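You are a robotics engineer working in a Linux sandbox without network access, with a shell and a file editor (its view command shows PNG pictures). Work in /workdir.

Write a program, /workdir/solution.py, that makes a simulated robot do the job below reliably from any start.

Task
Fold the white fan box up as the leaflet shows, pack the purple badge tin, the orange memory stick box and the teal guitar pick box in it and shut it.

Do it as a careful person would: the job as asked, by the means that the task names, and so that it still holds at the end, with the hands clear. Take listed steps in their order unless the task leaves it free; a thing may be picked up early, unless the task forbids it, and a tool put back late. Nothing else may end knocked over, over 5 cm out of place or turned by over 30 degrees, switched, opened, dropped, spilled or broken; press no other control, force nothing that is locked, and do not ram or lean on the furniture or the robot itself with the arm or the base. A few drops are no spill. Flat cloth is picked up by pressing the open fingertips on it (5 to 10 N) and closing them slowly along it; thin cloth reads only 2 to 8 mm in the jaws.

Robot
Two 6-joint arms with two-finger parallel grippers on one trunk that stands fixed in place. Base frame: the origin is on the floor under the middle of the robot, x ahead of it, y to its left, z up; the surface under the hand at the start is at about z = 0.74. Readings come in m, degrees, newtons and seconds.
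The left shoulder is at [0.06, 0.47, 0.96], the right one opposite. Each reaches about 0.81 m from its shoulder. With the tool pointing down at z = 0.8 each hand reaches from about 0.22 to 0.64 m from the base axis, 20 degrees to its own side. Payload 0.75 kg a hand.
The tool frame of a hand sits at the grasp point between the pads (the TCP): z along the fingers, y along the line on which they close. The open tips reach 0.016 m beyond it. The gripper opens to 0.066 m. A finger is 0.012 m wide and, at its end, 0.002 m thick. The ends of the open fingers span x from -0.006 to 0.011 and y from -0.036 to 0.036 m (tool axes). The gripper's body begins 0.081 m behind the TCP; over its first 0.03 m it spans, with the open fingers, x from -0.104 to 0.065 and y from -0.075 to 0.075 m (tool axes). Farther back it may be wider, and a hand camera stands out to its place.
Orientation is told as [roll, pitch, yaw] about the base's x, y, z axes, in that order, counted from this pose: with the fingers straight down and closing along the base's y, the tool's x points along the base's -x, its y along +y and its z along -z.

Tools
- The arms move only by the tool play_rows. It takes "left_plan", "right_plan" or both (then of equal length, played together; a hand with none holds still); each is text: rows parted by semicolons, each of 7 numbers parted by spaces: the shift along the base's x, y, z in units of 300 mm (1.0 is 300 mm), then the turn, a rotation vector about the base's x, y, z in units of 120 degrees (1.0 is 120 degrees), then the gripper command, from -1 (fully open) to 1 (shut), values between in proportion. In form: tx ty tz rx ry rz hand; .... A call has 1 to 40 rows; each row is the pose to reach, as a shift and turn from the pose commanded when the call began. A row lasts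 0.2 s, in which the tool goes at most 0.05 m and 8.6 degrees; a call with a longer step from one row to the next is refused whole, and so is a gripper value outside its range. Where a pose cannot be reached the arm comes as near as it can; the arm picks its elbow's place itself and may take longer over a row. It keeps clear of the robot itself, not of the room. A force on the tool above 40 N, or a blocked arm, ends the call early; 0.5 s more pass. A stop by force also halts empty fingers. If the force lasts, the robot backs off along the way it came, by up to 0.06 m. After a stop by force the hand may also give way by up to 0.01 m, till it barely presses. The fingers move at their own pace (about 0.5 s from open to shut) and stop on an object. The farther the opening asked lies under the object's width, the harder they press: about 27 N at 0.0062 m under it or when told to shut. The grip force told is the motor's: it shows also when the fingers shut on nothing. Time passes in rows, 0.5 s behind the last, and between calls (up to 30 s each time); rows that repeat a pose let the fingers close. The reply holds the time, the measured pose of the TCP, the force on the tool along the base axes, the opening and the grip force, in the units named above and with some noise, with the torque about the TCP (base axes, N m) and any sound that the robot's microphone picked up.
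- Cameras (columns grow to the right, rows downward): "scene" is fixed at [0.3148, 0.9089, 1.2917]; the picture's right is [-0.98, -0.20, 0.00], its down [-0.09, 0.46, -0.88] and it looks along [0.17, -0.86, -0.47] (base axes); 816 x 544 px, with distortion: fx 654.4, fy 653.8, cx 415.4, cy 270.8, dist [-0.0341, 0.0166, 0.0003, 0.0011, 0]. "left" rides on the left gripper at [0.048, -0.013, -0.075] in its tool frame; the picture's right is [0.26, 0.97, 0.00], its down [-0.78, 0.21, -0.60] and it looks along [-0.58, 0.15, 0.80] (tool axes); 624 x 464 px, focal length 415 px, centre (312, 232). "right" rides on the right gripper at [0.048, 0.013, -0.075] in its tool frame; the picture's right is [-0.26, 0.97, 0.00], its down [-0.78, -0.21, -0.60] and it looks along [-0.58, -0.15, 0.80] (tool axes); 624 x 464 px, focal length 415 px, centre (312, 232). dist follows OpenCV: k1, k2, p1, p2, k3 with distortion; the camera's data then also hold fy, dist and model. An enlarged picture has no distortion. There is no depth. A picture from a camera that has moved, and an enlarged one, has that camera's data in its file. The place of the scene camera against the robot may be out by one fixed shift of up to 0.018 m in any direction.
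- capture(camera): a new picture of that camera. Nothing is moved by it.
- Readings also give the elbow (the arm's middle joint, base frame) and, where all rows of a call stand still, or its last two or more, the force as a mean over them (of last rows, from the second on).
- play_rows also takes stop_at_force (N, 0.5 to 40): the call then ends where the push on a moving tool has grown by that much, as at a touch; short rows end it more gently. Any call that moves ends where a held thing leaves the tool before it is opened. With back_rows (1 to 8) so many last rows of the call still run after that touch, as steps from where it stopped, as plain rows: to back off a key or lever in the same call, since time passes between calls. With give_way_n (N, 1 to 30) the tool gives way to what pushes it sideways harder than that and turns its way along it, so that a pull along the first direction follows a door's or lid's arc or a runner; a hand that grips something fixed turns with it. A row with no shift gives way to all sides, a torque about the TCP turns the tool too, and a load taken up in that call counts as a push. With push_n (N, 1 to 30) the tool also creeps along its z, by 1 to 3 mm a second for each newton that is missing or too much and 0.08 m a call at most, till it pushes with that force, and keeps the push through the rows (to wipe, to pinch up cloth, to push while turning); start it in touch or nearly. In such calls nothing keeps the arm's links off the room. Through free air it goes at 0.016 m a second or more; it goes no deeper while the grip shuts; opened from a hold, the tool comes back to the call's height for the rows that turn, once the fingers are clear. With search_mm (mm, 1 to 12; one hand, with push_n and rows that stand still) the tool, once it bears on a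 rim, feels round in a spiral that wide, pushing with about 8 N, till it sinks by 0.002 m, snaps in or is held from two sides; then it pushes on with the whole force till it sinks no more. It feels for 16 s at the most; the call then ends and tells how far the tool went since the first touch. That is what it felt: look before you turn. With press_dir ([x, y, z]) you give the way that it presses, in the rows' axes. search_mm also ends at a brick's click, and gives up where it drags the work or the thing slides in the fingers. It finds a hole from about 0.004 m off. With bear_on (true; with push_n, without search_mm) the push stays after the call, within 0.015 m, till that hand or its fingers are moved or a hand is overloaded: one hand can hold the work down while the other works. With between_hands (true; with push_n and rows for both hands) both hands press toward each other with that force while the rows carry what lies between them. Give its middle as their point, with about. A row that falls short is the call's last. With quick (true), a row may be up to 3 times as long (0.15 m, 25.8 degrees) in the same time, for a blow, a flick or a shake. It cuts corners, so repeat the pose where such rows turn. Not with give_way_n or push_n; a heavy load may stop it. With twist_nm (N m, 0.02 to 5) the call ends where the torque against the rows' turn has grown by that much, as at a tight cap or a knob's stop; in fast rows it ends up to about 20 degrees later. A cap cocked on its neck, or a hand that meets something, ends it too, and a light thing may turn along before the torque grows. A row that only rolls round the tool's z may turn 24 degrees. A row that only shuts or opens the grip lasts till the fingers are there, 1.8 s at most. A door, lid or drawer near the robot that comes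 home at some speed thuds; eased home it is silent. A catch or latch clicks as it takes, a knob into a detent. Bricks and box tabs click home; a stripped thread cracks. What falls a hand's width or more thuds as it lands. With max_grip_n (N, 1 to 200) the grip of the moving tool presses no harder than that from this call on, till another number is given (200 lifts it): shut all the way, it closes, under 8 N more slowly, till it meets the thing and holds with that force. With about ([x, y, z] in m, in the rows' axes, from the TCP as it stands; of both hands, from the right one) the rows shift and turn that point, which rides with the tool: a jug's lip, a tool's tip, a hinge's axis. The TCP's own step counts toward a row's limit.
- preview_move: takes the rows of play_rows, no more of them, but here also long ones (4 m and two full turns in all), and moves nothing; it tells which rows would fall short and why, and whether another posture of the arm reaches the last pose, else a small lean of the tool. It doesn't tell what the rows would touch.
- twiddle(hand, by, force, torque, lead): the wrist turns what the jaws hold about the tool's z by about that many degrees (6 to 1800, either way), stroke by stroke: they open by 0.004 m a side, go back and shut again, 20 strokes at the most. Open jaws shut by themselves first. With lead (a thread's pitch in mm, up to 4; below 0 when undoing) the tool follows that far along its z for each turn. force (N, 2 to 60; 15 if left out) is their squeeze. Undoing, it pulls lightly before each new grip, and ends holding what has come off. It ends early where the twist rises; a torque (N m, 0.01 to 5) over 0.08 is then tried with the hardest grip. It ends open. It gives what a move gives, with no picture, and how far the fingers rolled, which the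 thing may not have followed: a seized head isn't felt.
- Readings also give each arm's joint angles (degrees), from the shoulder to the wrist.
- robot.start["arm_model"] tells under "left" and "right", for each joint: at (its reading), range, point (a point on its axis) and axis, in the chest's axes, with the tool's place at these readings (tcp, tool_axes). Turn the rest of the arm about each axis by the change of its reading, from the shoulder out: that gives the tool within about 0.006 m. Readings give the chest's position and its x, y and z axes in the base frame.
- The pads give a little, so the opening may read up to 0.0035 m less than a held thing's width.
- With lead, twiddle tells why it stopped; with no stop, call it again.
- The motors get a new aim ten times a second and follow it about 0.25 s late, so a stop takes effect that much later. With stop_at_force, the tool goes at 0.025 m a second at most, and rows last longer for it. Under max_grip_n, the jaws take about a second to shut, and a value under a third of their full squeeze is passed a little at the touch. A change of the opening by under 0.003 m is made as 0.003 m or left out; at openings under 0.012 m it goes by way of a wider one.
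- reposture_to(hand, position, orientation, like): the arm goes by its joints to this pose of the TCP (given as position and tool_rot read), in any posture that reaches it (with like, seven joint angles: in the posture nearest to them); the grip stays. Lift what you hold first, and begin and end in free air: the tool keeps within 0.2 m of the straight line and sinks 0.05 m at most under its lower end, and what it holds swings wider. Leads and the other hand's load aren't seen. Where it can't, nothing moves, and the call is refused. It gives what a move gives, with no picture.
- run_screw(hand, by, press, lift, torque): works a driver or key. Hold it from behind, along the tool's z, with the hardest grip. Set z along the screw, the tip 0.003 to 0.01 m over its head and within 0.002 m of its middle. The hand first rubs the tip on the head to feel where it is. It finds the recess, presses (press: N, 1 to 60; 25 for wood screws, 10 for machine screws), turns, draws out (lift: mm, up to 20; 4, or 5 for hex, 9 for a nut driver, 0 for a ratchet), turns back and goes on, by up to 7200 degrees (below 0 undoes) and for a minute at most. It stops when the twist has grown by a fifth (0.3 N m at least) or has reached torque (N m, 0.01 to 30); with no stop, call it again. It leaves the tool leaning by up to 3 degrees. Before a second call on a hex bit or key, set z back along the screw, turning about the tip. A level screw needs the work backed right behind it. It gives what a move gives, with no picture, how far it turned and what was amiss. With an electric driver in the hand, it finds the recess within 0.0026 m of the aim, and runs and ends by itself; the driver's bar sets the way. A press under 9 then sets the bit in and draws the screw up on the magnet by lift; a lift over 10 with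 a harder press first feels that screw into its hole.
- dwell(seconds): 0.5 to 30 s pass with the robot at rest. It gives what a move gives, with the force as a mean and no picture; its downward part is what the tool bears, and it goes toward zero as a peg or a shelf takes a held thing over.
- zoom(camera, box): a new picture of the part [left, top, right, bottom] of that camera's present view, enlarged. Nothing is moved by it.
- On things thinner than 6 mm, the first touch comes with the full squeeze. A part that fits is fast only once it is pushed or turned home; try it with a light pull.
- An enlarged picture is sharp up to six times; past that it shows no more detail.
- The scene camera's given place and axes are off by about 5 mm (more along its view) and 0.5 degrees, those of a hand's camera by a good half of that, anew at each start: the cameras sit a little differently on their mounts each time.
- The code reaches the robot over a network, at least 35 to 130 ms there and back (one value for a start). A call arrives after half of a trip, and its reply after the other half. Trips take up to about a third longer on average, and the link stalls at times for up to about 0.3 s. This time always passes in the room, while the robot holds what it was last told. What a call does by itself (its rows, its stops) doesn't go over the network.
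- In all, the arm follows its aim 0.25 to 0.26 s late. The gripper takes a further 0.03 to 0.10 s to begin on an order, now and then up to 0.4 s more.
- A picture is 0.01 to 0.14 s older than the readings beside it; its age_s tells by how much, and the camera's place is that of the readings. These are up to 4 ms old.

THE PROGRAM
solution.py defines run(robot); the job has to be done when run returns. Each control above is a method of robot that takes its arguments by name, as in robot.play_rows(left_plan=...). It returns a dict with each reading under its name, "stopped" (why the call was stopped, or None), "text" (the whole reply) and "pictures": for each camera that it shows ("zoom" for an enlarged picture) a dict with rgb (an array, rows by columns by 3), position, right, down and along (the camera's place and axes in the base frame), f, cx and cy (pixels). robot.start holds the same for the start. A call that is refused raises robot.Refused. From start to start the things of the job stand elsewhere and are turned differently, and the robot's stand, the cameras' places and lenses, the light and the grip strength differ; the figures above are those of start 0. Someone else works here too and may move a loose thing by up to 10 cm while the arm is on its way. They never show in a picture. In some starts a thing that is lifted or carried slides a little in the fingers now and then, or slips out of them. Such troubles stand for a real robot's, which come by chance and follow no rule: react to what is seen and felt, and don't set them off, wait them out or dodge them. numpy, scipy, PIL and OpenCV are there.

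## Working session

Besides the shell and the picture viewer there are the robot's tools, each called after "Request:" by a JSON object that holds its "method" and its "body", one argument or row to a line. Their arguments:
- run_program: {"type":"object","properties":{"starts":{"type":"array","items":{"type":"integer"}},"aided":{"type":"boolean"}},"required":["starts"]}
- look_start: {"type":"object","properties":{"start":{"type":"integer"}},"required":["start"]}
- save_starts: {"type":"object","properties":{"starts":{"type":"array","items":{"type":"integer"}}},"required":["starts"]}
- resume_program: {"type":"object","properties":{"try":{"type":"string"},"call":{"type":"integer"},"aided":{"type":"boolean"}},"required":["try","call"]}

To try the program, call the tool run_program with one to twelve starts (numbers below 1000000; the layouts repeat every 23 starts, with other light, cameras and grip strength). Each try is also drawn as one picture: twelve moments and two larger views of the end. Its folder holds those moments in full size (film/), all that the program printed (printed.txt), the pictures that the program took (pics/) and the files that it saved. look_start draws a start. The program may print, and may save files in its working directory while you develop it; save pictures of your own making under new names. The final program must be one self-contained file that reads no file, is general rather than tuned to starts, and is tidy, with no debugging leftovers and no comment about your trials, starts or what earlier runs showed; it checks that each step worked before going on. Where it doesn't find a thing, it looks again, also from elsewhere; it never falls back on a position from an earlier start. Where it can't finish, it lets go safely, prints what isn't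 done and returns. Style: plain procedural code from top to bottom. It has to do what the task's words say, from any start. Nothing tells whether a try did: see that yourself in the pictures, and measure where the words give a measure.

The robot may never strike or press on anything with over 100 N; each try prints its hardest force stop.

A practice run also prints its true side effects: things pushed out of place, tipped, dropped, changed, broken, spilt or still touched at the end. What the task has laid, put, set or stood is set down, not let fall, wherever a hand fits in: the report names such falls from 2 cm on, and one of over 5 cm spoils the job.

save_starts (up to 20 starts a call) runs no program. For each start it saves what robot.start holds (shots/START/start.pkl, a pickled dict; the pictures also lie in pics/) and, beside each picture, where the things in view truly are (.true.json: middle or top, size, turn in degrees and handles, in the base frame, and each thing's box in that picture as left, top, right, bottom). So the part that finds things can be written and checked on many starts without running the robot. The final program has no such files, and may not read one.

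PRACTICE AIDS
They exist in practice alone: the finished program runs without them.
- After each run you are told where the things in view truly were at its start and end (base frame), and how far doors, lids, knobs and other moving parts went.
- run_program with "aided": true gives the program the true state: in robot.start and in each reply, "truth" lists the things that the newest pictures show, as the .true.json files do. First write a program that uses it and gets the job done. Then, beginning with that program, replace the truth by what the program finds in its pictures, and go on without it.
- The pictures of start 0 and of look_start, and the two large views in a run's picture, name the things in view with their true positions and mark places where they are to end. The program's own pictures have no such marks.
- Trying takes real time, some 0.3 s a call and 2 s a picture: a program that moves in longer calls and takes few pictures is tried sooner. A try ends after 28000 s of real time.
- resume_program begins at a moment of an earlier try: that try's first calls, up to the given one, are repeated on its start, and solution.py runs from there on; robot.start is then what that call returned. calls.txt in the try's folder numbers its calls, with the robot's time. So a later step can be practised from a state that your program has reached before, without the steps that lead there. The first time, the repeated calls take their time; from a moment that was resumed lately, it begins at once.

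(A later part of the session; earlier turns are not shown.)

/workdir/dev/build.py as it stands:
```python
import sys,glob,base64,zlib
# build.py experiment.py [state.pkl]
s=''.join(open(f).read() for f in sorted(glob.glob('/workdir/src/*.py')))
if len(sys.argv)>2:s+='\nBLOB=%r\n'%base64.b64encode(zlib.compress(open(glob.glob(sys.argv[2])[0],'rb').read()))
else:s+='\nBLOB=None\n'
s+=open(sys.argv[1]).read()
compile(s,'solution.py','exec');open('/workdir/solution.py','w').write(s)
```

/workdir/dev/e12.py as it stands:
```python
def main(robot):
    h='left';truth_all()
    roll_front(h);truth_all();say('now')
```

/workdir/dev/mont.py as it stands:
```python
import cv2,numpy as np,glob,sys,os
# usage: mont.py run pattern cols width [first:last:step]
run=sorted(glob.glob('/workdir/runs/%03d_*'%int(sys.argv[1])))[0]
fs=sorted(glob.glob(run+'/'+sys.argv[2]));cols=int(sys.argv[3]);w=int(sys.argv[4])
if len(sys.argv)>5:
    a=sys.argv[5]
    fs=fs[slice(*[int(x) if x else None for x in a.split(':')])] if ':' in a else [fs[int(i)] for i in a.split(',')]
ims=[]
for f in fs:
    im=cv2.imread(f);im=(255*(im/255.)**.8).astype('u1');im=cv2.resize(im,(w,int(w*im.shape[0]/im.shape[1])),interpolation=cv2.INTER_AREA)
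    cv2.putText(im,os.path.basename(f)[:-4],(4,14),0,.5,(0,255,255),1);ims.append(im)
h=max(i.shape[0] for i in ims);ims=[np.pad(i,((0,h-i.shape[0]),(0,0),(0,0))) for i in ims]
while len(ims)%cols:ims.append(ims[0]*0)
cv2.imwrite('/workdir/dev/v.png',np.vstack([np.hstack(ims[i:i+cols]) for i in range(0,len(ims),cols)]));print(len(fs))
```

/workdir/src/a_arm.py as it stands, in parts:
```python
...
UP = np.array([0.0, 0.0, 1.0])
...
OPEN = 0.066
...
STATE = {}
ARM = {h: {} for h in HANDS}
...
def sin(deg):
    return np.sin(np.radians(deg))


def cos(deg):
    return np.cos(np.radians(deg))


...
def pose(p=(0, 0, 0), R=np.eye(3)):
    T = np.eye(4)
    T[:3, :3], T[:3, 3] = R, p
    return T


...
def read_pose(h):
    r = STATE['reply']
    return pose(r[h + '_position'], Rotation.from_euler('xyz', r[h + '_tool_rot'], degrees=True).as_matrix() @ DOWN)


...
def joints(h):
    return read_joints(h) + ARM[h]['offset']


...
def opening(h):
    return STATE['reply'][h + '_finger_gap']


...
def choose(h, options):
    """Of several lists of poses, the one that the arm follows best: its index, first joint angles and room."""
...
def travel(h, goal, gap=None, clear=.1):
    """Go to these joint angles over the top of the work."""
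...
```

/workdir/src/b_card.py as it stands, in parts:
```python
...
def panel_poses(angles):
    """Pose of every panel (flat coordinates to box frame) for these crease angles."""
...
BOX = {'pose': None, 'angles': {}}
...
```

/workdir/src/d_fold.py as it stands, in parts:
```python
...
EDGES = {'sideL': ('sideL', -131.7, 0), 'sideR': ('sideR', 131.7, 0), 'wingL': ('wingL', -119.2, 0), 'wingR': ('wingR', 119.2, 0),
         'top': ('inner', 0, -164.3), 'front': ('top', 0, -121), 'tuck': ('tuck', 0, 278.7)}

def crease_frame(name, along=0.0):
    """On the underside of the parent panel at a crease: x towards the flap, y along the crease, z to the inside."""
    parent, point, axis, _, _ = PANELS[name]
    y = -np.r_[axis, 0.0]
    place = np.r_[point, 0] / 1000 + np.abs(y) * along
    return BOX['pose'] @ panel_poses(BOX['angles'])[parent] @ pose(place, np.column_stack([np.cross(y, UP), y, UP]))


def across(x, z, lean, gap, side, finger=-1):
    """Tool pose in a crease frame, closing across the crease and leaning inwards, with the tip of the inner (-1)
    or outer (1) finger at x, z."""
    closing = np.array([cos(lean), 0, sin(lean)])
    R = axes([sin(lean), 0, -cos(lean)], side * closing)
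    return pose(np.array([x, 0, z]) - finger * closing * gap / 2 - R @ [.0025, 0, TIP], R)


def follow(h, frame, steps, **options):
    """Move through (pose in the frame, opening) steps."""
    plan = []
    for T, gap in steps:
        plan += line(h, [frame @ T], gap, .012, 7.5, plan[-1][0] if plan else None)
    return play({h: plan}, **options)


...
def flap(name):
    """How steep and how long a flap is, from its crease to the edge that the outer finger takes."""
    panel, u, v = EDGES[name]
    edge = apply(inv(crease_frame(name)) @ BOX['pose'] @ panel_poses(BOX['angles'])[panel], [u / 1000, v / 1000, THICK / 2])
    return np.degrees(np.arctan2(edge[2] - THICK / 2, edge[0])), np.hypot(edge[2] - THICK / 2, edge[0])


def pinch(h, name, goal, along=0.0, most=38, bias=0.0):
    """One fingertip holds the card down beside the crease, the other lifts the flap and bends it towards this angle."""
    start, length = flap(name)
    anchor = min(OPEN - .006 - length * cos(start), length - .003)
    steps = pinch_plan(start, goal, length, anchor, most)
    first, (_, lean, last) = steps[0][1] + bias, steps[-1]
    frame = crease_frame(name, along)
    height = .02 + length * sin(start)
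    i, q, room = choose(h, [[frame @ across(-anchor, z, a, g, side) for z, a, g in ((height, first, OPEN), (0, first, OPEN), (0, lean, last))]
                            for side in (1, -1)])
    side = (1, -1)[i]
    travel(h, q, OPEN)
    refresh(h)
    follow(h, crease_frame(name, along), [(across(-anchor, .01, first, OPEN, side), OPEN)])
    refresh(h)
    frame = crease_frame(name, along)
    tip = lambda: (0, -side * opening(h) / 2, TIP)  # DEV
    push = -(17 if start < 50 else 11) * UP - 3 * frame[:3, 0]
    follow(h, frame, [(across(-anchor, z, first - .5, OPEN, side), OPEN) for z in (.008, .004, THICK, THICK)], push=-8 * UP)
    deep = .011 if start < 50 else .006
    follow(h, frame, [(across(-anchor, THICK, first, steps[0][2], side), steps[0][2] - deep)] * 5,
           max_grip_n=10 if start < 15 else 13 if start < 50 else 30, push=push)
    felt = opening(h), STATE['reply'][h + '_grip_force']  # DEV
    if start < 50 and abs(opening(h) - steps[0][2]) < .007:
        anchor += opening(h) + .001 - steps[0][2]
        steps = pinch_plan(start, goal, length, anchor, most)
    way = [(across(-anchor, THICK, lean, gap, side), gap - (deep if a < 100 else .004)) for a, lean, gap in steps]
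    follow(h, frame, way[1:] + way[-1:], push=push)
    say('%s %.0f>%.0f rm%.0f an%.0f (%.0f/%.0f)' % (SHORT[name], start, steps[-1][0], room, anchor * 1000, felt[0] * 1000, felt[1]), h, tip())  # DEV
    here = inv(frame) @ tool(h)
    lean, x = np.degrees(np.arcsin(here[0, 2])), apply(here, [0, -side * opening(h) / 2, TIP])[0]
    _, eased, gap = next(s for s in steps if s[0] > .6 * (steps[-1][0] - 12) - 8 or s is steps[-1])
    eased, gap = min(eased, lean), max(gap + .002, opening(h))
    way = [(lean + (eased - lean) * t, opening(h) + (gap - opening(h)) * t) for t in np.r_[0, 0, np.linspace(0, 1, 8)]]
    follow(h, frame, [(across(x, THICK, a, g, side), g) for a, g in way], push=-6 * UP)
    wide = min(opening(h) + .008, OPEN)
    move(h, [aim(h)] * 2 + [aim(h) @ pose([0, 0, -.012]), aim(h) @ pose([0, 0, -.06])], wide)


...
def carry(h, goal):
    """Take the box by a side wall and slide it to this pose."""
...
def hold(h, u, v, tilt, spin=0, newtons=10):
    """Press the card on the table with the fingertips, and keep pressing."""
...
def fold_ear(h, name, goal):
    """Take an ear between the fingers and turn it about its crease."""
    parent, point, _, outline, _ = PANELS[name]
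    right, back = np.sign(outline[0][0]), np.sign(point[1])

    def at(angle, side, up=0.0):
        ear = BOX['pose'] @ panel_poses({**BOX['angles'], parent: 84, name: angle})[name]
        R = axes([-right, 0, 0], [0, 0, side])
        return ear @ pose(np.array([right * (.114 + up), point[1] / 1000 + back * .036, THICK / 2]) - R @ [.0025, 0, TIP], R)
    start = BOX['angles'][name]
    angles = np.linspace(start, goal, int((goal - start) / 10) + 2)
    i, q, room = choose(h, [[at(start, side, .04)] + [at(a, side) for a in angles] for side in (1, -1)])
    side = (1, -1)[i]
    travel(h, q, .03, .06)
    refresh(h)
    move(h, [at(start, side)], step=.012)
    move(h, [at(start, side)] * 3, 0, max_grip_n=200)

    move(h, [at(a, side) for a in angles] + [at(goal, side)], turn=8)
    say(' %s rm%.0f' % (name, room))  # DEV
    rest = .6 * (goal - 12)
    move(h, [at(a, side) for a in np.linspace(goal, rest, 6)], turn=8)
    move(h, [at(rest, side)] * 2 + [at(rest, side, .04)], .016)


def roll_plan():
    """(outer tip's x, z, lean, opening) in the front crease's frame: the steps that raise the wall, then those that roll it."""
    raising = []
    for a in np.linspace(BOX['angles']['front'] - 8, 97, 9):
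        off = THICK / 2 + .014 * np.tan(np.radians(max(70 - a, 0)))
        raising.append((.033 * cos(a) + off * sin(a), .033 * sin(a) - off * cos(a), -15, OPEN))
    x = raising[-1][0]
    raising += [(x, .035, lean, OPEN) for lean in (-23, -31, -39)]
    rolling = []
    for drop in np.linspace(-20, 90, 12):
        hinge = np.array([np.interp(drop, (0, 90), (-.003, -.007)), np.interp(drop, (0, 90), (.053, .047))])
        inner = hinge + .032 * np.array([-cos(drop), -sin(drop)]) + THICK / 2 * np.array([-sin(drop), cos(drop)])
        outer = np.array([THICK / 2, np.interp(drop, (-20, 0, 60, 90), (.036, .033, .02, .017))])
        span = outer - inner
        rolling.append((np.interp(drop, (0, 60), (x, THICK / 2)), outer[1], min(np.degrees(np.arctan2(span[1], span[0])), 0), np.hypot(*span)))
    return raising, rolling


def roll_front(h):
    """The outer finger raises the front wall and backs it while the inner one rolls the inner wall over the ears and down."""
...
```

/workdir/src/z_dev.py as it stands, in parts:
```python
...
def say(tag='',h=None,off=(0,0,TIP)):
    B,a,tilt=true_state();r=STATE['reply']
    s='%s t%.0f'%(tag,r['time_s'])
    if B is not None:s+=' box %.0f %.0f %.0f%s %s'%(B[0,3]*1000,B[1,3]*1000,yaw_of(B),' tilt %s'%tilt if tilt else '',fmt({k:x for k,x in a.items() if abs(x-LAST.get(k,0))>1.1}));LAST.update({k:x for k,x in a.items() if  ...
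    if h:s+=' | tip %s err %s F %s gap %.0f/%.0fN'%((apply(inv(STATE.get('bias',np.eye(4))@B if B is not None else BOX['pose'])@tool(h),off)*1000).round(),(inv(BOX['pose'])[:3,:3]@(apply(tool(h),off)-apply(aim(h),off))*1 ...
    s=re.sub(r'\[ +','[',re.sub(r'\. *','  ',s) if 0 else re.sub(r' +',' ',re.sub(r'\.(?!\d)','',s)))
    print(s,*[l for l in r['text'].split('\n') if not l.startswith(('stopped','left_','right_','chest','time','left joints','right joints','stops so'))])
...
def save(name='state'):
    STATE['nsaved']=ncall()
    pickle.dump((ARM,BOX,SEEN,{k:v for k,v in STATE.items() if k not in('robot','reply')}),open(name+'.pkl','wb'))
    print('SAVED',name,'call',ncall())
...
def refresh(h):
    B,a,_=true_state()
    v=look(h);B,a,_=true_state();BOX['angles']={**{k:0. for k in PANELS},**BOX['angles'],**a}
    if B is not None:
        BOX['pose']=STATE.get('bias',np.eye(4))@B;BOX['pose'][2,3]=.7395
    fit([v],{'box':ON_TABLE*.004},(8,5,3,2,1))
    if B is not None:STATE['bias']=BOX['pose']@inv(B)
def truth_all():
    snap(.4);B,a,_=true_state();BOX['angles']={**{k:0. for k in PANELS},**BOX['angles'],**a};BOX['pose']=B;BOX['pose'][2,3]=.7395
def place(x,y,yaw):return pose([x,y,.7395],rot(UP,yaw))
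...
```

Request:
{"method": "resume_program", "body": {
  "try": "runs/029_start19",
  "call": 297,
  "aided": true
}}

```text
start 19: the program ran to its end; ended at 490 s after 26 calls; force stops 0; side effects: fan box flap is still touched; picture: runs/031_start19/film.png
truly, at the start (base frame, m): white fan box middle [0.355, 0.093, 0.741], turned -80.0 degrees; purple badge tin middle [0.318, -0.175, 0.758], turned -101.0 degrees; white fan box inside top [0.357, 0.094, 0.743], turned -80.0 degrees; orange memory stick box middle [0.382, -0.223, 0.757], turned -120.0 degrees; teal guitar pick box middle [0.46, -0.239, 0.757], turned -104.0 degrees; white fan box front wall middle [0.265, 0.078, 0.741], turned to -0.0 degrees (shut 90.0, open 0.0); white fan box left side middle [0.337, 0.201, 0.741], turned to 0.0 degrees (shut 90.0, open 0.0); white fan box back wall middle [0.446, 0.109, 0.741], turned to -0.0 degrees (shut 90.0, open 0.0); white fan box wall top middle [0.239, 0.074, 0.741], turned to -0.0 degrees (shut 90.0, open 0.0); white fan box left front ear middle [0.244, 0.185, 0.741], turned to -0.0 degrees (shut 90.0, open 0.0); white fan box right side middle [0.373, -0.014, 0.741], turned to 0.0 degrees (shut 90.0, open 0.0); white fan box inner wall middle [0.214, 0.069, 0.741], turned to -0.0 degrees (shut 90.0, open 0.0); white fan box left back ear middle [0.427, 0.216, 0.741], turned to 0.0 degrees (shut 90.0, open 0.0); brown goods board middle [0.386, -0.214, 0.744], turned -113.0 degrees; white fan box right front ear middle [0.28, -0.03, 0.741], turned to -0.0 degrees (shut 90.0, open 0.0); white fan box right back ear middle [0.463, 0.001, 0.741], turned to 0.0 degrees (shut 90.0, open 0.0)
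truly, at the end (base frame, m): white fan box middle [0.404, 0.39, 0.742], turned 171.0 degrees; purple badge tin middle [0.318, -0.175, 0.758], turned -101.0 degrees; white fan box inside top [0.403, 0.388, 0.743], turned 171.0 degrees; orange memory stick box middle [0.382, -0.223, 0.757], turned -120.0 degrees; teal guitar pick box middle [0.46, -0.239, 0.757], turned -104.0 degrees; white fan box lid flap middle [0.363, 0.133, 0.741], turned to -0.1 degrees (shut 90.0, open 0.0); white fan box inner wall middle [0.42, 0.496, 0.783], turned to 81.7 degrees (shut 90.0, open 0.0); white fan box front wall middle [0.418, 0.479, 0.75], turned to 22.8 degrees (shut 90.0, open 0.0); white fan box wall top middle [0.421, 0.502, 0.761], turned to 8.6 degrees (shut 90.0, open 0.0); white fan box left front ear middle [0.48, 0.448, 0.772], turned to 81.7 degrees (shut 90.0, open 0.0); white fan box right front ear middle [0.35, 0.468, 0.771], turned to 82.9 degrees (shut 90.0, open 0.0); white fan box lid middle [0.376, 0.214, 0.742], turned to 0.0 degrees (shut 90.0, open 0.0); white fan box right lid wing middle [0.278, 0.226, 0.742], turned to 0.1 degrees (shut 90.0, open 0.0); white fan box left side middle [0.496, 0.375, 0.763], turned to 72.3 degrees (shut 90.0, open 0.0); white fan box right side middle [0.312, 0.404, 0.763], turned to 74.4 degrees (shut 90.0, open 0.0); white fan box left lid wing middle [0.473, 0.195, 0.742], turned to 0.1 degrees (shut 90.0, open 0.0)
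truly, parts that move: white fan box front wall turns from 90 (shut) to 0 (open) degrees: -0 at the start, -0 to 47.8 on the way, 22.8 at the end; white fan box left side turns from 90 (shut) to 0 (open) degrees: 0 at the start, 0 to 73.3 on the way, 72.3 at the end; white fan box back wall turns from 90 (shut) to 0 (open) degrees: -0 at the start, -0 to -0 on the way, -0 at the end; white fan box wall top turns from 90 (shut) to 0 (open) degrees: -0 at the start, -0 to 15.3 on the way, 8.6 at the end; white fan box left front ear turns from 90 (shut) to 0 (open) degrees: -0 at the start, -0 to 93.4 on the way, 81.7 at the end; white fan box right side turns from 90 (shut) to 0 (open) degrees: 0 at the start, 0 to 74.7 on the way, 74.4 at the end; white fan box inner wall turns from 90 (shut) to 0 (open) degrees: -0 at the start, -0 to 132.9 on the way, 81.7 at the end; white fan box left back ear turns from 90 (shut) to 0 (open) degrees: 0 at the start, 0 to 82.8 on the way, 82.8 at the end
roll t474 box 404 390 171 sL=73 sR=75 feL=83 feR=83 F=16 T=15 I=132 | tip [-4 -100 24] err [-1 -7 0] F [-6 -6 -2] gap 66/0N
roll t476 box 404 390 171 feL=90 feR=90 F=28 I=131 | tip [-3 -82 32] err [-1 -4 1] F [-6 -3 -2] gap 66/0N
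roll t477 box 404 390 171 feL=93 feR=94 beL=83 F=33 | tip [-2 -70 34] err [0 -3 0] F [-6 -3 -2] gap 66/0N
roll t479 box 404 390 171 feL=91 feR=91 F=30 I=129 | tip [-2 -67 35] err [1 -0 -1] F [5 2 4] gap 66/0N
roll t481 box 404 390 171 feL=82 feR=83 F=18 T=12 I=116 | tip [-3 -66 33] err [-0 1 0] F [-7 -2 -2] gap 44/0N
roll t482 box 404 390 171 F=21 T=10 I=88 | tip [-2 -67 26] err [1 1 -0] F [-7 -2 -3] gap 35/0N
roll t484 box 404 390 171 F=23 I=86 | tip [-1 -71 19] err [2 -1 -1] F [-2 -1 2] gap 25/0N
roll t485 box 404 390 171 | tip [-2 -70 17] err [0 1 -0] F [3 0 3] gap 10/0N
shut t486 box 404 390 171 | tip [-3 -66 17] err [-0 -0 -0] F [1 1 0] gap 0/25N
down t488 box 404 390 171 | tip [0 -65 13] err [3 1 -4] F [1 -0 1] gap 0/25N
now t490 box 404 390 171 T=9 I=82
SAVED state call 323
```

```bash
cd /workdir && python3 dev/mont.py 31 'pics/*zoom*.png' 4 400 -11:
```

```text
11
```

View /workdir/dev/v.png

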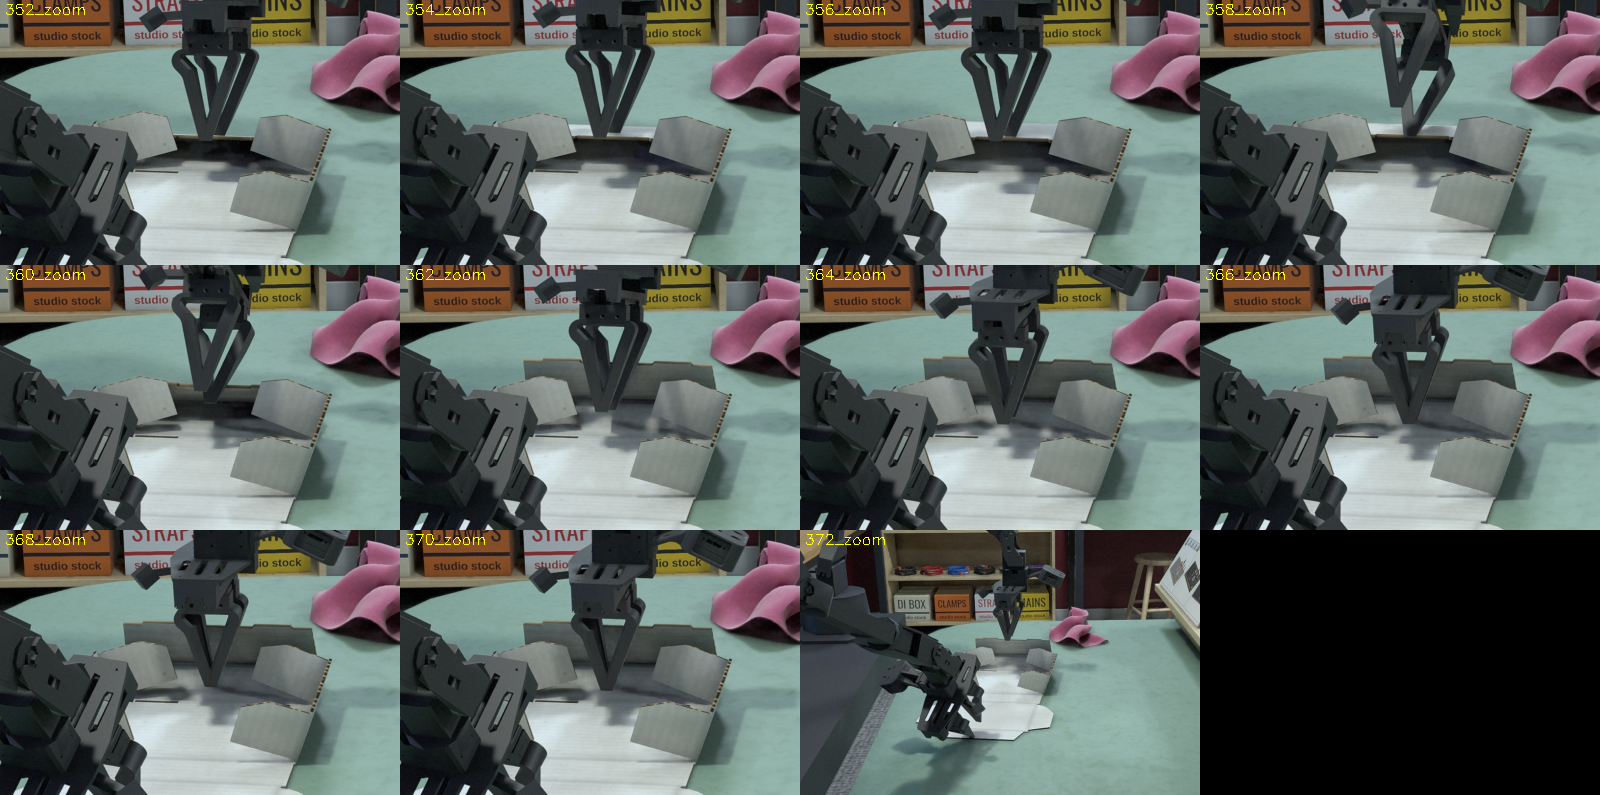

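```bash
cd /workdir && python3 - <<'EOF'
s=open('src/d_fold.py').read()
s=s.replace("""    raising = []
    for a in np.linspace(BOX['angles']['front'] - 8, 97, 9):
""","""    start = BOX['angles']['front']
    raising = [(.05 * cos(start) + .013, .036 * sin(start) - .004, -15, OPEN)]
    for a in np.linspace(start, 97, 8):
""")
open('src/d_fold.py','w').write(s)
EOF
python3 dev/build.py dev/e12.py 'runs/029_*/state.pkl'
```

```text
(no output)
```

Request:
{"method": "resume_program", "body": {
  "try": "runs/029_start19",
  "call": 297,
  "aided": true
}}

```text
start 19: the program ran to its end; ended at 490 s after 26 calls; force stops 5, the hardest at 59 N; side effects: none; picture: runs/032_start19/film.png
truly, at the start (base frame, m): white fan box middle [0.355, 0.093, 0.741], turned -80.0 degrees; purple badge tin middle [0.318, -0.175, 0.758], turned -101.0 degrees; white fan box inside top [0.357, 0.094, 0.743], turned -80.0 degrees; orange memory stick box middle [0.382, -0.223, 0.757], turned -120.0 degrees; teal guitar pick box middle [0.46, -0.239, 0.757], turned -104.0 degrees; white fan box front wall middle [0.265, 0.078, 0.741], turned to -0.0 degrees (shut 90.0, open 0.0); white fan box left side middle [0.337, 0.201, 0.741], turned to 0.0 degrees (shut 90.0, open 0.0); white fan box back wall middle [0.446, 0.109, 0.741], turned to -0.0 degrees (shut 90.0, open 0.0); white fan box wall top middle [0.239, 0.074, 0.741], turned to -0.0 degrees (shut 90.0, open 0.0); white fan box left front ear middle [0.244, 0.185, 0.741], turned to -0.0 degrees (shut 90.0, open 0.0); white fan box right side middle [0.373, -0.014, 0.741], turned to 0.0 degrees (shut 90.0, open 0.0); white fan box inner wall middle [0.214, 0.069, 0.741], turned to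 -0.0 degrees (shut 90.0, open 0.0); white fan box left back ear middle [0.427, 0.216, 0.741], turned to 0.0 degrees (shut 90.0, open 0.0); brown goods board middle [0.386, -0.214, 0.744], turned -113.0 degrees; white fan box right front ear middle [0.28, -0.03, 0.741], turned to -0.0 degrees (shut 90.0, open 0.0); white fan box right back ear middle [0.463, 0.001, 0.741], turned to 0.0 degrees (shut 90.0, open 0.0)
truly, at the end (base frame, m): white fan box middle [0.405, 0.364, 0.742], turned 170.0 degrees; purple badge tin middle [0.318, -0.175, 0.758], turned -101.0 degrees; white fan box inside top [0.405, 0.362, 0.743], turned 170.0 degrees; orange memory stick box middle [0.382, -0.223, 0.757], turned -120.0 degrees; teal guitar pick box middle [0.46, -0.239, 0.757], turned -104.0 degrees; white fan box lid flap middle [0.36, 0.108, 0.742], turned to 0.8 degrees (shut 90.0, open 0.0); white fan box lid middle [0.374, 0.188, 0.742], turned to -0.0 degrees (shut 90.0, open 0.0); white fan box inner wall middle [0.419, 0.445, 0.794], turned to 85.9 degrees (shut 90.0, open 0.0); white fan box wall top middle [0.422, 0.462, 0.779], turned to 10.7 degrees (shut 90.0, open 0.0); white fan box right lid wing middle [0.276, 0.203, 0.742], turned to 0.1 degrees (shut 90.0, open 0.0); white fan box front wall middle [0.419, 0.446, 0.759], turned to 50.2 degrees (shut 90.0, open 0.0); white fan box left front ear middle [0.482, 0.421, 0.771], turned to 81.7 degrees (shut 90.0, open 0.0); white fan box left lid wing middle [0.471, 0.169, 0.742], turned to 0.1 degrees (shut 90.0, open 0.0); white fan box right front ear middle [0.353, 0.443, 0.77], turned to 82.7 degrees (shut 90.0, open 0.0); white fan box back wall middle [0.389, 0.274, 0.742], turned to 0.0 degrees (shut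 90.0, open 0.0); white fan box left side middle [0.497, 0.348, 0.763], turned to 73.3 degrees (shut 90.0, open 0.0)
truly, parts that move: white fan box front wall turns from 90 (shut) to 0 (open) degrees: -0 at the start, -0 to 93.1 on the way, 50.2 at the end; white fan box left side turns from 90 (shut) to 0 (open) degrees: 0 at the start, 0 to 80.3 on the way, 73.3 at the end; white fan box back wall turns from 90 (shut) to 0 (open) degrees: -0 at the start, -0 to -0 on the way, 0 at the end; white fan box wall top turns from 90 (shut) to 0 (open) degrees: -0 at the start, -0 to 15.2 on the way, 10.7 at the end; white fan box left front ear turns from 90 (shut) to 0 (open) degrees: -0 at the start, -0 to 105.3 on the way, 81.7 at the end; white fan box right side turns from 90 (shut) to 0 (open) degrees: 0 at the start, 0 to 79.9 on the way, 78.9 at the end; white fan box inner wall turns from 90 (shut) to 0 (open) degrees: -0 at the start, -0 to 89.1 on the way, 85.9 at the end; white fan box left back ear turns from 90 (shut) to 0 (open) degrees: 0 at the start, 0 to 82.8 on the way, 82.8 at the end
roll t475 box 404 390 171 sL=73 sR=75 feL=82 feR=83 F=53 T=11 I=68 | tip [-1 -94 22] err [2 -1 -2] F [-7 -4 -4] gap 66/0N
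roll t476 box 404 390 171 tilt 1 F=68 | tip [-2 -82 29] err [1 -4 -1] F [-5 -4 -4] gap 66/0N
roll t477 box 404 390 171 tilt 1 feL=89 feR=87 beL=83 F=81 | tip [-2 -75 32] err [1 -8 0] F [-7 -5 -3] gap 66/0N
roll t479 box 404 390 171 tilt 1 feL=92 feR=89 F=83 T=9 | tip [-1 -73 32] err [1 -7 -2] F [6 -0 3] gap 66/0N
roll t481 box 404 390 171 sL=74 feL=105 feR=101 F=93 | tip [-2 -71 39] err [0 -5 5] F [-0 -6 7] gap 42/2N
ENDED ['in row 3 (left hand): the force on the tool passed its limit at 45 ']
roll t482 box 405 389 171 sL=76 sR=77 feR=100 F=91 I=74 | tip [-3 -71 46] err [0 0 0] F [3 0 3] gap 36/0N
ENDED ['in row 4 (left hand): the force on the tool passed its limit at 50 ']
roll t484 box 406 389 171 sL=78 sR=78 feL=101 feR=97 F=88 I=84 | tip [-4 -76 45] err [0 0 0] F [3 0 2] gap 43/0N
ENDED ['in row 3 (left hand): the force on the tool passed its limit at 59 ']
roll t485 box 407 386 170 sL=80 sR=79 feL=98 feR=91 T=12 I=87 | tip [-3 -73 50] err [0 0 0] F [3 1 1] gap 24/1N
ENDED ['in row 3 (left hand): the force on the tool passed its limit at 49 ']
shut t487 box 408 383 170 feL=90 feR=89 F=86 T=14 I=89 | tip [-5 -69 54] err [0 0 0] F [0 -0 7] gap 0/0N
ENDED ['in row 4 (left hand): the force on the tool passed its limit at 50 ']
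down t488 box 409 384 170 tilt 6 feL=86 feR=86 F=74 I=87 Lid=-6 tk=2 | tip [-4 -85 45] err [0 0 0] F [2 -2 5] gap 0/0N
now t490 box 405 364 170 sL=73 feL=82 feR=83 F=50 T=11 I=86 Lid=-0
SAVED state call 323
```

```bash
cd /workdir && python3 dev/mont.py 32 'pics/*zoom*.png' 3 520 -9:-3
```

```text
6
```

View /workdir/dev/v.png

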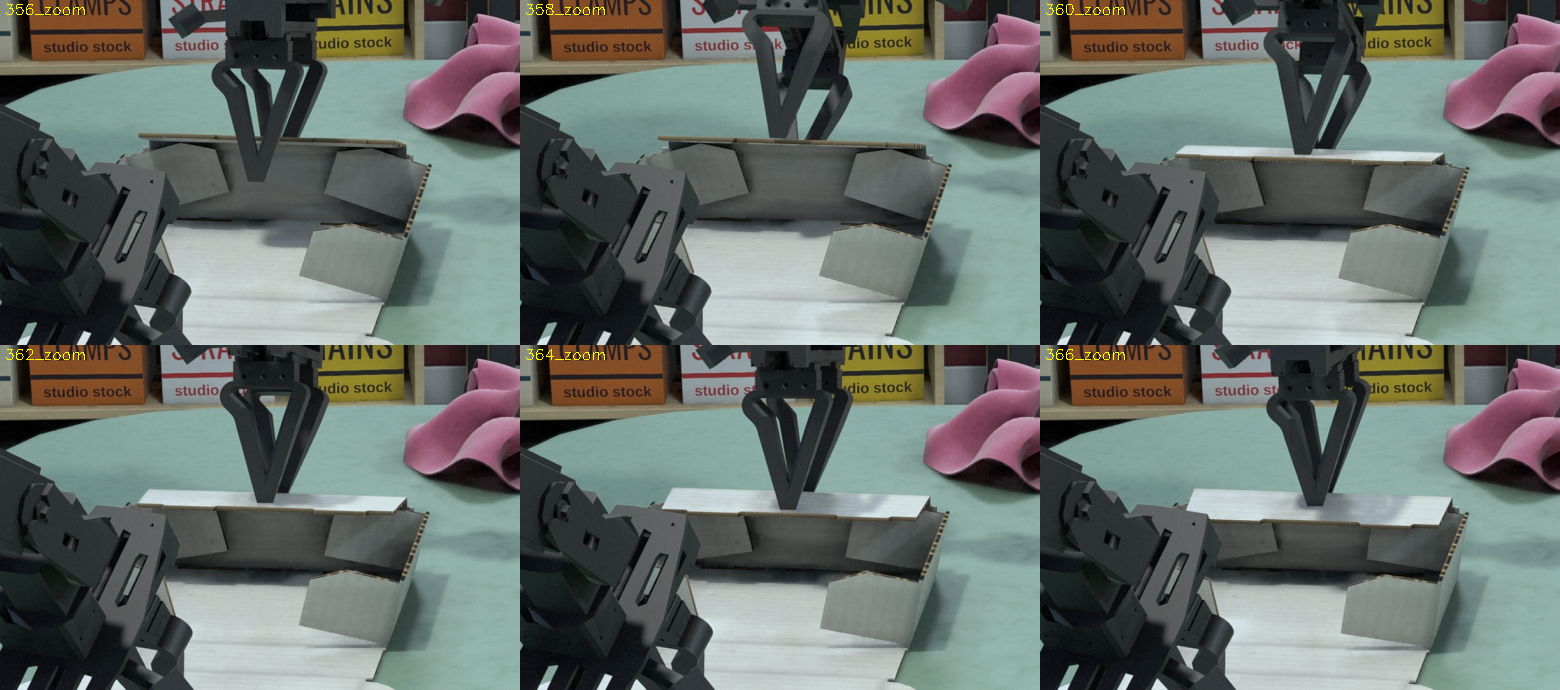

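```bash
cd /workdir && sed -i 's/push = -(17 if start < 50 else 11) \* UP - 3 \* frame\[:3, 0\]/push = -16 * UP - 3 * frame[:3, 0]/' src/d_fold.py && cat > dev/e9.py <<'EOF'
def main(robot):
    h='left';truth_all()
    for n in ('sideL','sideR'):
      for i in range(6):
        if BOX['angles'][n]>85:break
        pinch(h,n,165,most=42 if BOX['angles'][n]>50 else 38);truth_all()
    say('now')
EOF
python3 dev/build.py dev/e9.py 'runs/025_*/s1.pkl'
```

```text
(no output)
```

Request:
{"method": "resume_program", "body": {
  "try": "runs/025_start19",
  "call": 44,
  "aided": true
}}

```text
start 19: the program ran to its end; ended at 271 s after 131 calls; force stops 5, the hardest at 44 N; side effects: none; picture: runs/033_start19/film.png
truly, at the start (base frame, m): white fan box middle [0.355, 0.093, 0.741], turned -80.0 degrees; purple badge tin middle [0.318, -0.175, 0.758], turned -101.0 degrees; white fan box inside top [0.357, 0.094, 0.743], turned -80.0 degrees; orange memory stick box middle [0.382, -0.223, 0.757], turned -120.0 degrees; teal guitar pick box middle [0.46, -0.239, 0.757], turned -104.0 degrees; white fan box front wall middle [0.265, 0.078, 0.741], turned to -0.0 degrees (shut 90.0, open 0.0); white fan box left side middle [0.337, 0.201, 0.741], turned to 0.0 degrees (shut 90.0, open 0.0); white fan box back wall middle [0.446, 0.109, 0.741], turned to -0.0 degrees (shut 90.0, open 0.0); white fan box wall top middle [0.239, 0.074, 0.741], turned to -0.0 degrees (shut 90.0, open 0.0); white fan box left front ear middle [0.244, 0.185, 0.741], turned to -0.0 degrees (shut 90.0, open 0.0); white fan box right side middle [0.373, -0.014, 0.741], turned to 0.0 degrees (shut 90.0, open 0.0); white fan box inner wall middle [0.214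, 0.069, 0.741], turned to -0.0 degrees (shut 90.0, open 0.0); white fan box left back ear middle [0.427, 0.216, 0.741], turned to 0.0 degrees (shut 90.0, open 0.0); brown goods board middle [0.386, -0.214, 0.744], turned -113.0 degrees; white fan box right front ear middle [0.28, -0.03, 0.741], turned to -0.0 degrees (shut 90.0, open 0.0); white fan box right back ear middle [0.463, 0.001, 0.741], turned to 0.0 degrees (shut 90.0, open 0.0)
truly, at the end (base frame, m): white fan box middle [0.414, 0.303, 0.742], turned -99.0 degrees; purple badge tin middle [0.318, -0.175, 0.758], turned -101.0 degrees; white fan box inside top [0.415, 0.303, 0.743], turned -99.0 degrees; orange memory stick box middle [0.382, -0.223, 0.757], turned -120.0 degrees; teal guitar pick box middle [0.46, -0.239, 0.757], turned -104.0 degrees; white fan box right side middle [0.4, 0.216, 0.764], turned to 86.5 degrees (shut 90.0, open 0.0); white fan box right back ear middle [0.489, 0.197, 0.764], turned to -10.9 degrees (shut 90.0, open 0.0); white fan box right front ear middle [0.306, 0.226, 0.764], turned to -10.7 degrees (shut 90.0, open 0.0); white fan box back wall middle [0.504, 0.288, 0.742], turned to -0.0 degrees (shut 90.0, open 0.0); white fan box front wall middle [0.323, 0.317, 0.742], turned to 0.1 degrees (shut 90.0, open 0.0); white fan box wall top middle [0.297, 0.321, 0.742], turned to -0.0 degrees (shut 90.0, open 0.0); white fan box left side middle [0.428, 0.39, 0.764], turned to 84.4 degrees (shut 90.0, open 0.0); white fan box inner wall middle [0.272, 0.325, 0.742], turned to -0.0 degrees (shut 90.0, open 0.0); white fan box left back ear middle [0.518, 0.38, 0.763], turned to -10.0 degrees (shut 90.0, open 0.0); white fan box left front ear middle [0.336, 0.41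, 0.763], turned to -9.9 degrees (shut 90.0, open 0.0); white fan box right lid wing middle [0.577, 0.177, 0.742], turned to 0.0 degrees (shut 90.0, open 0.0)
truly, parts that move: white fan box front wall turns from 90 (shut) to 0 (open) degrees: -0 at the start, -0 to 0.3 on the way, 0.1 at the end; white fan box left side turns from 90 (shut) to 0 (open) degrees: 0 at the start, 0 to 148.2 on the way, 84.4 at the end; white fan box back wall turns from 90 (shut) to 0 (open) degrees: -0 at the start, -0 to 0.1 on the way, -0 at the end; white fan box wall top turns from 90 (shut) to 0 (open) degrees: -0 at the start, -0 to -0 on the way, -0 at the end; white fan box left front ear turns from 90 (shut) to 0 (open) degrees: -0 at the start, -28.5 to -0 on the way, -9.9 at the end; white fan box right side turns from 90 (shut) to 0 (open) degrees: 0 at the start, 0 to 150 on the way, 86.5 at the end; white fan box inner wall turns from 90 (shut) to 0 (open) degrees: -0 at the start, -0 to -0 on the way, -0 at the end; white fan box left back ear turns from 90 (shut) to 0 (open) degrees: 0 at the start, -28.8 to 0 on the way, -10 at the end
sL 0>55 rm25 an14 (58/10) t101 box 402 329 -102 sL=52 | tip [-73 1 4] err [-2 -2 -0] F [-6 -11 34] gap 52/8N
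sL 23>78 rm25 an18 (51/10) t115 box 402 324 -102 sL=83 | tip [-79 0 5] err [-3 -2 -3] F [-6 -4 24] gap 36/0N
sL 42>149 rm25 an26 (47/1) t129 box 402 322 -102 sL=143 feL=-16 beL=-16 | tip [-64 2 5] err [-3 -1 1] F [-6 -7 32] gap 13/12N
ENDED ['in row 2 (left hand): the force on the tool passed its limit at 44 ']
ENDED ['in row 11 (left hand): the force on the tool passed its limit at 42']
sL 73>165 rm21 an42 (48/0) t144 box 402 286 -98 sL=146 feL=-24 beL=-24 | tip [-57 1 12] err [0 0 0] F [2 2 8] gap 11/4N
ENDED ['in row 12 (left hand): the force on the tool passed its limit at 43']
sL 80>165 rm21 an42 (48/0) t160 box 403 284 -98 sL=148 feL=-28 beL=-29 | tip [-55 5 12] err [0 0 0] F [0 -1 8] gap 11/4N
ENDED ['in row 10 (left hand): the force on the tool passed its limit at 42']
sL 84>165 rm21 an42 (46/0) t176 box 405 280 -98 feL=-27 beL=-27 | tip [-57 1 12] err [0 0 0] F [1 2 7] gap 10/4N
sR 0>51 rm25 an10 (54/10) t192 box 405 275 -98 sL=85 sR=47 beL=-10 | tip [78 1 5] err [1 -2 0] F [5 -3 26] gap 48/7N
sR 20>75 rm25 an18 (59/13) t206 box 407 286 -99 sR=63 | tip [83 2 5] err [2 -2 -2] F [5 -2 22] gap 40/7N
sR 33>126 rm25 an22 (50/3) t220 box 408 287 -99 sR=137 feL=-10 feR=-4 beR=-4 | tip [65 -0 5] err [0 -1 -0] F [1 -7 31] gap 14/6N
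ENDED ['in row 4 (left hand): the force on the tool passed its limit at 40 ']
sR 72>165 rm25 an42 (48/0) t235 box 410 295 -99 sR=143 feR=-12 beR=-12 | tip [59 2 10] err [8 -0 5] F [5 -7 27] gap 12/10N
sR 79>165 rm25 an42 (48/0) t252 box 412 297 -99 sR=149 feR=-26 beR=-26 | tip [51 -1 9] err [11 -2 5] F [6 -11 35] gap 14/12N
sR 85>165 rm25 an42 (46/0) t266 box 413 299 -99 sR=150 feR=-30 beR=-30 | tip [52 -0 9] err [10 -1 5] F [6 -11 34] gap 13/12N
now t271 box 414 303 -99 sR=86 feR=-11 beR=-11
SAVED state call 175
```

```bash
cd /workdir && python3 - <<'EOF'
s=open('src/d_fold.py').read()
s=s.replace("'top': ('inner', 0, -164.3)","'inner': ('inner', 0, -164.3)")
s=s.replace("panel_poses(BOX['angles'])[parent] @ pose(place","panel_poses({**BOX['angles'], 'top': 0})[parent] @ pose(place")
s=s.replace("parent: 84, name","parent: 86, name")
open('src/d_fold.py','w').write(s)
EOF
cat > dev/e12.py <<'EOF'
def main(robot):
    h='left';truth_all()
    carry(h,place(.40,.39,170));truth_all()
    hold('right',0,.26,35,90);truth_all()
    for n in ('front_earL','front_earR','back_earR','back_earL'):
        fold_ear(h,n,165);truth_all()
    for i in range(6):
        if flap('inner')[0]>70:break
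        pinch(h,'inner',150,most=40);truth_all()
    for i in range(4):
        if BOX['angles']['front']>40:break
        pinch(h,'front',95);truth_all()
    say('now');save('s1')
    roll_front(h);truth_all();say('now')
EOF
sed -i "s/^    say(' %s rm%.0f' % (name, room))  # DEV//" src/d_fold.py
python3 dev/build.py dev/e12.py 'runs/033_*/state.pkl'
```

```text
(no output)
```

Request:
{"method": "resume_program", "body": {
  "try": "runs/033_start19",
  "call": 175,
  "aided": true
}}

```text
start 19: the program ran to its end; ended at 492 s after 144 calls; force stops 8, the hardest at 61 N; side effects: none; picture: runs/034_start19/film.png
truly, at the start (base frame, m): white fan box middle [0.355, 0.093, 0.741], turned -80.0 degrees; purple badge tin middle [0.318, -0.175, 0.758], turned -101.0 degrees; white fan box inside top [0.357, 0.094, 0.743], turned -80.0 degrees; orange memory stick box middle [0.382, -0.223, 0.757], turned -120.0 degrees; teal guitar pick box middle [0.46, -0.239, 0.757], turned -104.0 degrees; white fan box front wall middle [0.265, 0.078, 0.741], turned to -0.0 degrees (shut 90.0, open 0.0); white fan box left side middle [0.337, 0.201, 0.741], turned to 0.0 degrees (shut 90.0, open 0.0); white fan box back wall middle [0.446, 0.109, 0.741], turned to -0.0 degrees (shut 90.0, open 0.0); white fan box wall top middle [0.239, 0.074, 0.741], turned to -0.0 degrees (shut 90.0, open 0.0); white fan box left front ear middle [0.244, 0.185, 0.741], turned to -0.0 degrees (shut 90.0, open 0.0); white fan box right side middle [0.373, -0.014, 0.741], turned to 0.0 degrees (shut 90.0, open 0.0); white fan box inner wall middle [0.214, 0.069, 0.741], turned to -0.0 degrees (shut 90.0, open 0.0); white fan box left back ear middle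 [0.427, 0.216, 0.741], turned to 0.0 degrees (shut 90.0, open 0.0); brown goods board middle [0.386, -0.214, 0.744], turned -113.0 degrees; white fan box right front ear middle [0.28, -0.03, 0.741], turned to -0.0 degrees (shut 90.0, open 0.0); white fan box right back ear middle [0.463, 0.001, 0.741], turned to 0.0 degrees (shut 90.0, open 0.0)
truly, at the end (base frame, m): white fan box middle [0.413, 0.389, 0.742], turned 176.0 degrees; purple badge tin middle [0.318, -0.175, 0.758], turned -101.0 degrees; white fan box inside top [0.413, 0.387, 0.743], turned 176.0 degrees; orange memory stick box middle [0.382, -0.223, 0.757], turned -120.0 degrees; teal guitar pick box middle [0.46, -0.239, 0.757], turned -104.0 degrees; white fan box lid flap middle [0.395, 0.129, 0.742], turned to -0.0 degrees (shut 90.0, open 0.0); white fan box left front ear middle [0.478, 0.453, 0.767], turned to 82.6 degrees (shut 90.0, open 0.0); white fan box right front ear middle [0.359, 0.462, 0.766], turned to 83.4 degrees (shut 90.0, open 0.0); white fan box front wall middle [0.42, 0.48, 0.742], turned to -1.3 degrees (shut 90.0, open 0.0); white fan box lid middle [0.4, 0.211, 0.742], turned to 0.2 degrees (shut 90.0, open 0.0); white fan box inner wall middle [0.423, 0.528, 0.754], turned to 23.4 degrees (shut 90.0, open 0.0); white fan box wall top middle [0.421, 0.506, 0.742], turned to 9.6 degrees (shut 90.0, open 0.0); white fan box right lid wing middle [0.302, 0.215, 0.742], turned to 0.1 degrees (shut 90.0, open 0.0); white fan box left side middle [0.501, 0.382, 0.765], turned to 84.6 degrees (shut 90.0, open 0.0); white fan box right side middle [0.325, 0.395, 0.765], turned to 86.4 degrees (shut 90.0, open 0.0); white fan box left lid wing middle [0.499, 0.201, 0.742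], turned to 0.1 degrees (shut 90.0, open 0.0)
truly, parts that move: white fan box front wall turns from 90 (shut) to 0 (open) degrees: -0 at the start, -4.4 to 0.4 on the way, -1.3 at the end; white fan box left side turns from 90 (shut) to 0 (open) degrees: 0 at the start, 0 to 148.2 on the way, 84.6 at the end; white fan box back wall turns from 90 (shut) to 0 (open) degrees: -0 at the start, -0.8 to 0.1 on the way, -0.1 at the end; white fan box wall top turns from 90 (shut) to 0 (open) degrees: -0 at the start, -0 to 43.8 on the way, 9.6 at the end; white fan box left front ear turns from 90 (shut) to 0 (open) degrees: -0 at the start, -28.5 to 155.8 on the way, 82.6 at the end; white fan box right side turns from 90 (shut) to 0 (open) degrees: 0 at the start, 0 to 150 on the way, 86.4 at the end; white fan box inner wall turns from 90 (shut) to 0 (open) degrees: -0 at the start, -0 to 120.4 on the way, 23.4 at the end; white fan box left back ear turns from 90 (shut) to 0 (open) degrees: 0 at the start, -28.8 to 155.7 on the way, 82.8 at the end
gripped room 25 t276 box 413 302 -99 sL=84 sR=86 feL=-10 beL=-10 beR=-11 | tip [-88 0 17] err [-0 -1 -1] F [-0 2 -4] gap 5/0N
carried t283 box 404 381 171 feR=-11 | tip [-92 -2 77] err [1 -1 -1] F [1 -0 -3] gap 35/0N
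hold room 7 t292 box 406 388 172 | tip [-1 267 13] err [-3 -5 10] F [-1 0 23] gap 28/0N
I -0>59 rm25 an18 (60/8) t378 box 404 389 172 feL=83 feR=84 T=23 I=35 | tip [-2 -105 3] err [1 -2 -0] F [8 -6 28] gap 54/8N
ENDED ['in row 13 (left hand): the force on the tool passed its limit at 40']
I 20>126 rm24 an21 (60/13) t393 box 404 389 172 T=15 I=72 | tip [-0 -110 6] err [0 0 0] F [-3 -3 2] gap 36/2N
I 44>150 rm24 an28 (46/0) t410 box 405 389 172 T=44 I=120 | tip [-1 -92 3] err [1 0 -1] F [7 -4 32] gap 13/11N
ENDED ['in row 1 (left hand): the force on the tool passed its limit at 45 ']
F 3>51 rm25 an8 (50/2) t424 box 410 393 174 T=13 I=50 | tip [-1 -70 3] err [1 -2 -4] F [3 -7 21] gap 42/0N
F 2>48 rm25 an8 (50/2) t438 box 413 399 176 beL=83 T=12 | tip [-3 -69 3] err [1 -3 -3] F [6 -8 23] gap 47/0N
F 2>48 rm25 an8 (51/3) t452 box 414 405 176 | tip [-2 -69 3] err [-0 -4 -3] F [5 -7 24] gap 45/0N
F 1>48 rm25 an8 (51/2) t466 box 413 404 177 | tip [-2 -70 3] err [2 -3 -3] F [6 -7 25] gap 45/0N
now t470 box 413 405 177 
SAVED s1 call 294
ENDED ['in row 4 (left hand): the force on the tool passed its limit at 61 ']
roll t476 box 413 405 177 F=-4 T=1 I=3 | tip [-5 -132 -0] err [0 0 0] F [7 0 24] gap 65/0N
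roll t478 box 413 389 176 F=-1 T=10 I=23 | tip [-4 -109 27] err [-5 -1 3] F [-6 -2 -5] gap 66/0N
roll t479 box 413 389 176 | tip [-6 -84 36] err [-6 -2 3] F [-6 -2 -3] gap 66/0N
roll t481 box 413 389 176 | tip [-3 -85 38] err [-3 -3 3] F [4 2 2] gap 66/0N
roll t483 box 413 389 176 | tip [-3 -84 37] err [-3 -2 4] F [-5 -2 -3] gap 41/0N
roll t484 box 413 389 176 | tip [-4 -85 31] err [-4 -1 5] F [-6 -3 -4] gap 36/0N
roll t485 box 413 389 176 | tip [-3 -87 24] err [-3 -1 4] F [-1 -2 3] gap 25/0N
roll t487 box 413 389 176 | tip [-4 -88 21] err [-3 -2 4] F [2 -0 2] gap 11/0N
shut t488 box 413 389 176 | tip [-3 -83 20] err [-3 -1 3] F [-0 -0 2] gap 0/26N
down t490 box 413 389 176 beR=83 | tip [5 -82 12] err [6 -1 -5] F [-2 0 2] gap 0/26N
now t492 box 413 389 176 
SAVED state call 319
```

```bash
cd /workdir && python3 - <<'EOF'
s=open('src/d_fold.py').read()
s=s.replace("""    i, q, room = choose(h, [[frame @ across(-anchor, z, a, g, side) for z, a, g in ((height, first, OPEN), (0, first, OPEN), (0, lean, last))]
                            for side in (1, -1)])
    side = (1, -1)[i]
    travel(h, q, OPEN)
    refresh(h)
    follow(h, crease_frame(name, along), [(across(-anchor, .01, first, OPEN, side), OPEN)])
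""","""    wide = .010 if name == 'front' else .003
    height += .03 * (name == 'front')
    i, q, room = choose(h, [[frame @ across(wide - anchor, z, a, g, side) for z, a, g in ((height, first, OPEN), (0, first, OPEN), (0, lean, last))]
                            for side in (1, -1)])
    side = (1, -1)[i]
    travel(h, q, OPEN)
    refresh(h)
    follow(h, crease_frame(name, along), [(across(wide - anchor, z, first, OPEN, side), OPEN) for z in (height - .01, .011)]
           + [(across(-anchor, .01, first, OPEN, side), OPEN)])
""")
s=s.replace("push = -16 * UP - 3 * frame[:3, 0]","push = -(15 if start < 40 else 12) * UP - 3 * frame[:3, 0]")
s=s.replace("    follow(h, frame, way[1:] + way[-1:], push=push)\n","    done = follow(h, frame, way[1:] + way[-1:], push=push)\n")
s=s.replace("for a, g in way], push=-6 * UP)","for a, g in way], push=-5 * UP * done)")
open('src/d_fold.py','w').write(s)
s=open('src/z_dev.py').read()
s+='''
def rewind(n,hs=('left',)):
    STATE['n0']=n
    for h in hs:ARM[h].update(q=joints(h),sent=read_pose(h),lost=True,push=np.zeros(3),gap=opening(h))
'''
open('src/z_dev.py','w').write(s)
EOF
awk '$0 ~ /zoom/' runs/034_start19/calls.txt | sed -n '38,48p' | cut -c1-60; tail -1 runs/034_start19/calls.txt | cut -c1-80;  grep -n zoom runs/034_start19/calls.txt | cut -c1-30 | tail -26 | tr '\n' ' '
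```

```text
313 486.9 s zoom
315 488.2 s zoom
317 489.8 s zoom
319 491.6 s zoom
319 491.6 s zoom
175:175 270.7 s zoom 176:176 270.9 s zoom 184:184 283.2 s zoom 188:188 291.9 s zoom 196:196 309.3 s zoom 204:204 328.6 s zoom 212:212 348.0 s zoom 220:220 367.5 s zoom 230:230 383.0 s zoom 240:240 397.4 s zoom 252:252 412.2 s zoom 264:264 428.6 s zoom 274:274 442.9 s zoom 284:284 456.6 s zoom 294:294 470.4 s zoom 299:299 475.8 s zoom 301:301 477.8 s zoom 303:303 479.2 s zoom 305:305 481.2 s zoom 307:307 482.7 s zoom 309:309 484.1 s zoom 311:311 485.5 s zoom 313:313 486.9 s zoom 315:315 488.2 s zoom 317:317 489.8 s zoom 319:319 491.6 s zoom 
```

```bash
cd /workdir && cat > dev/e12.py <<'EOF'
def main(robot):
    h='left';rewind(220);truth_all()
    for i in range(6):
        if BOX['angles']['top']+BOX['angles']['inner']>88:break
        pinch(h,'inner',172,most=40);truth_all();say('  rest')
    save('s0')
    for i in range(4):
        if BOX['angles']['front']>40:break
        pinch(h,'front',95);truth_all()
    say('now');save('s1')
    roll_front(h);truth_all();say('now')
EOF
python3 dev/build.py dev/e12.py 'runs/034_*/s1.pkl'
```

```text
(no output)
```

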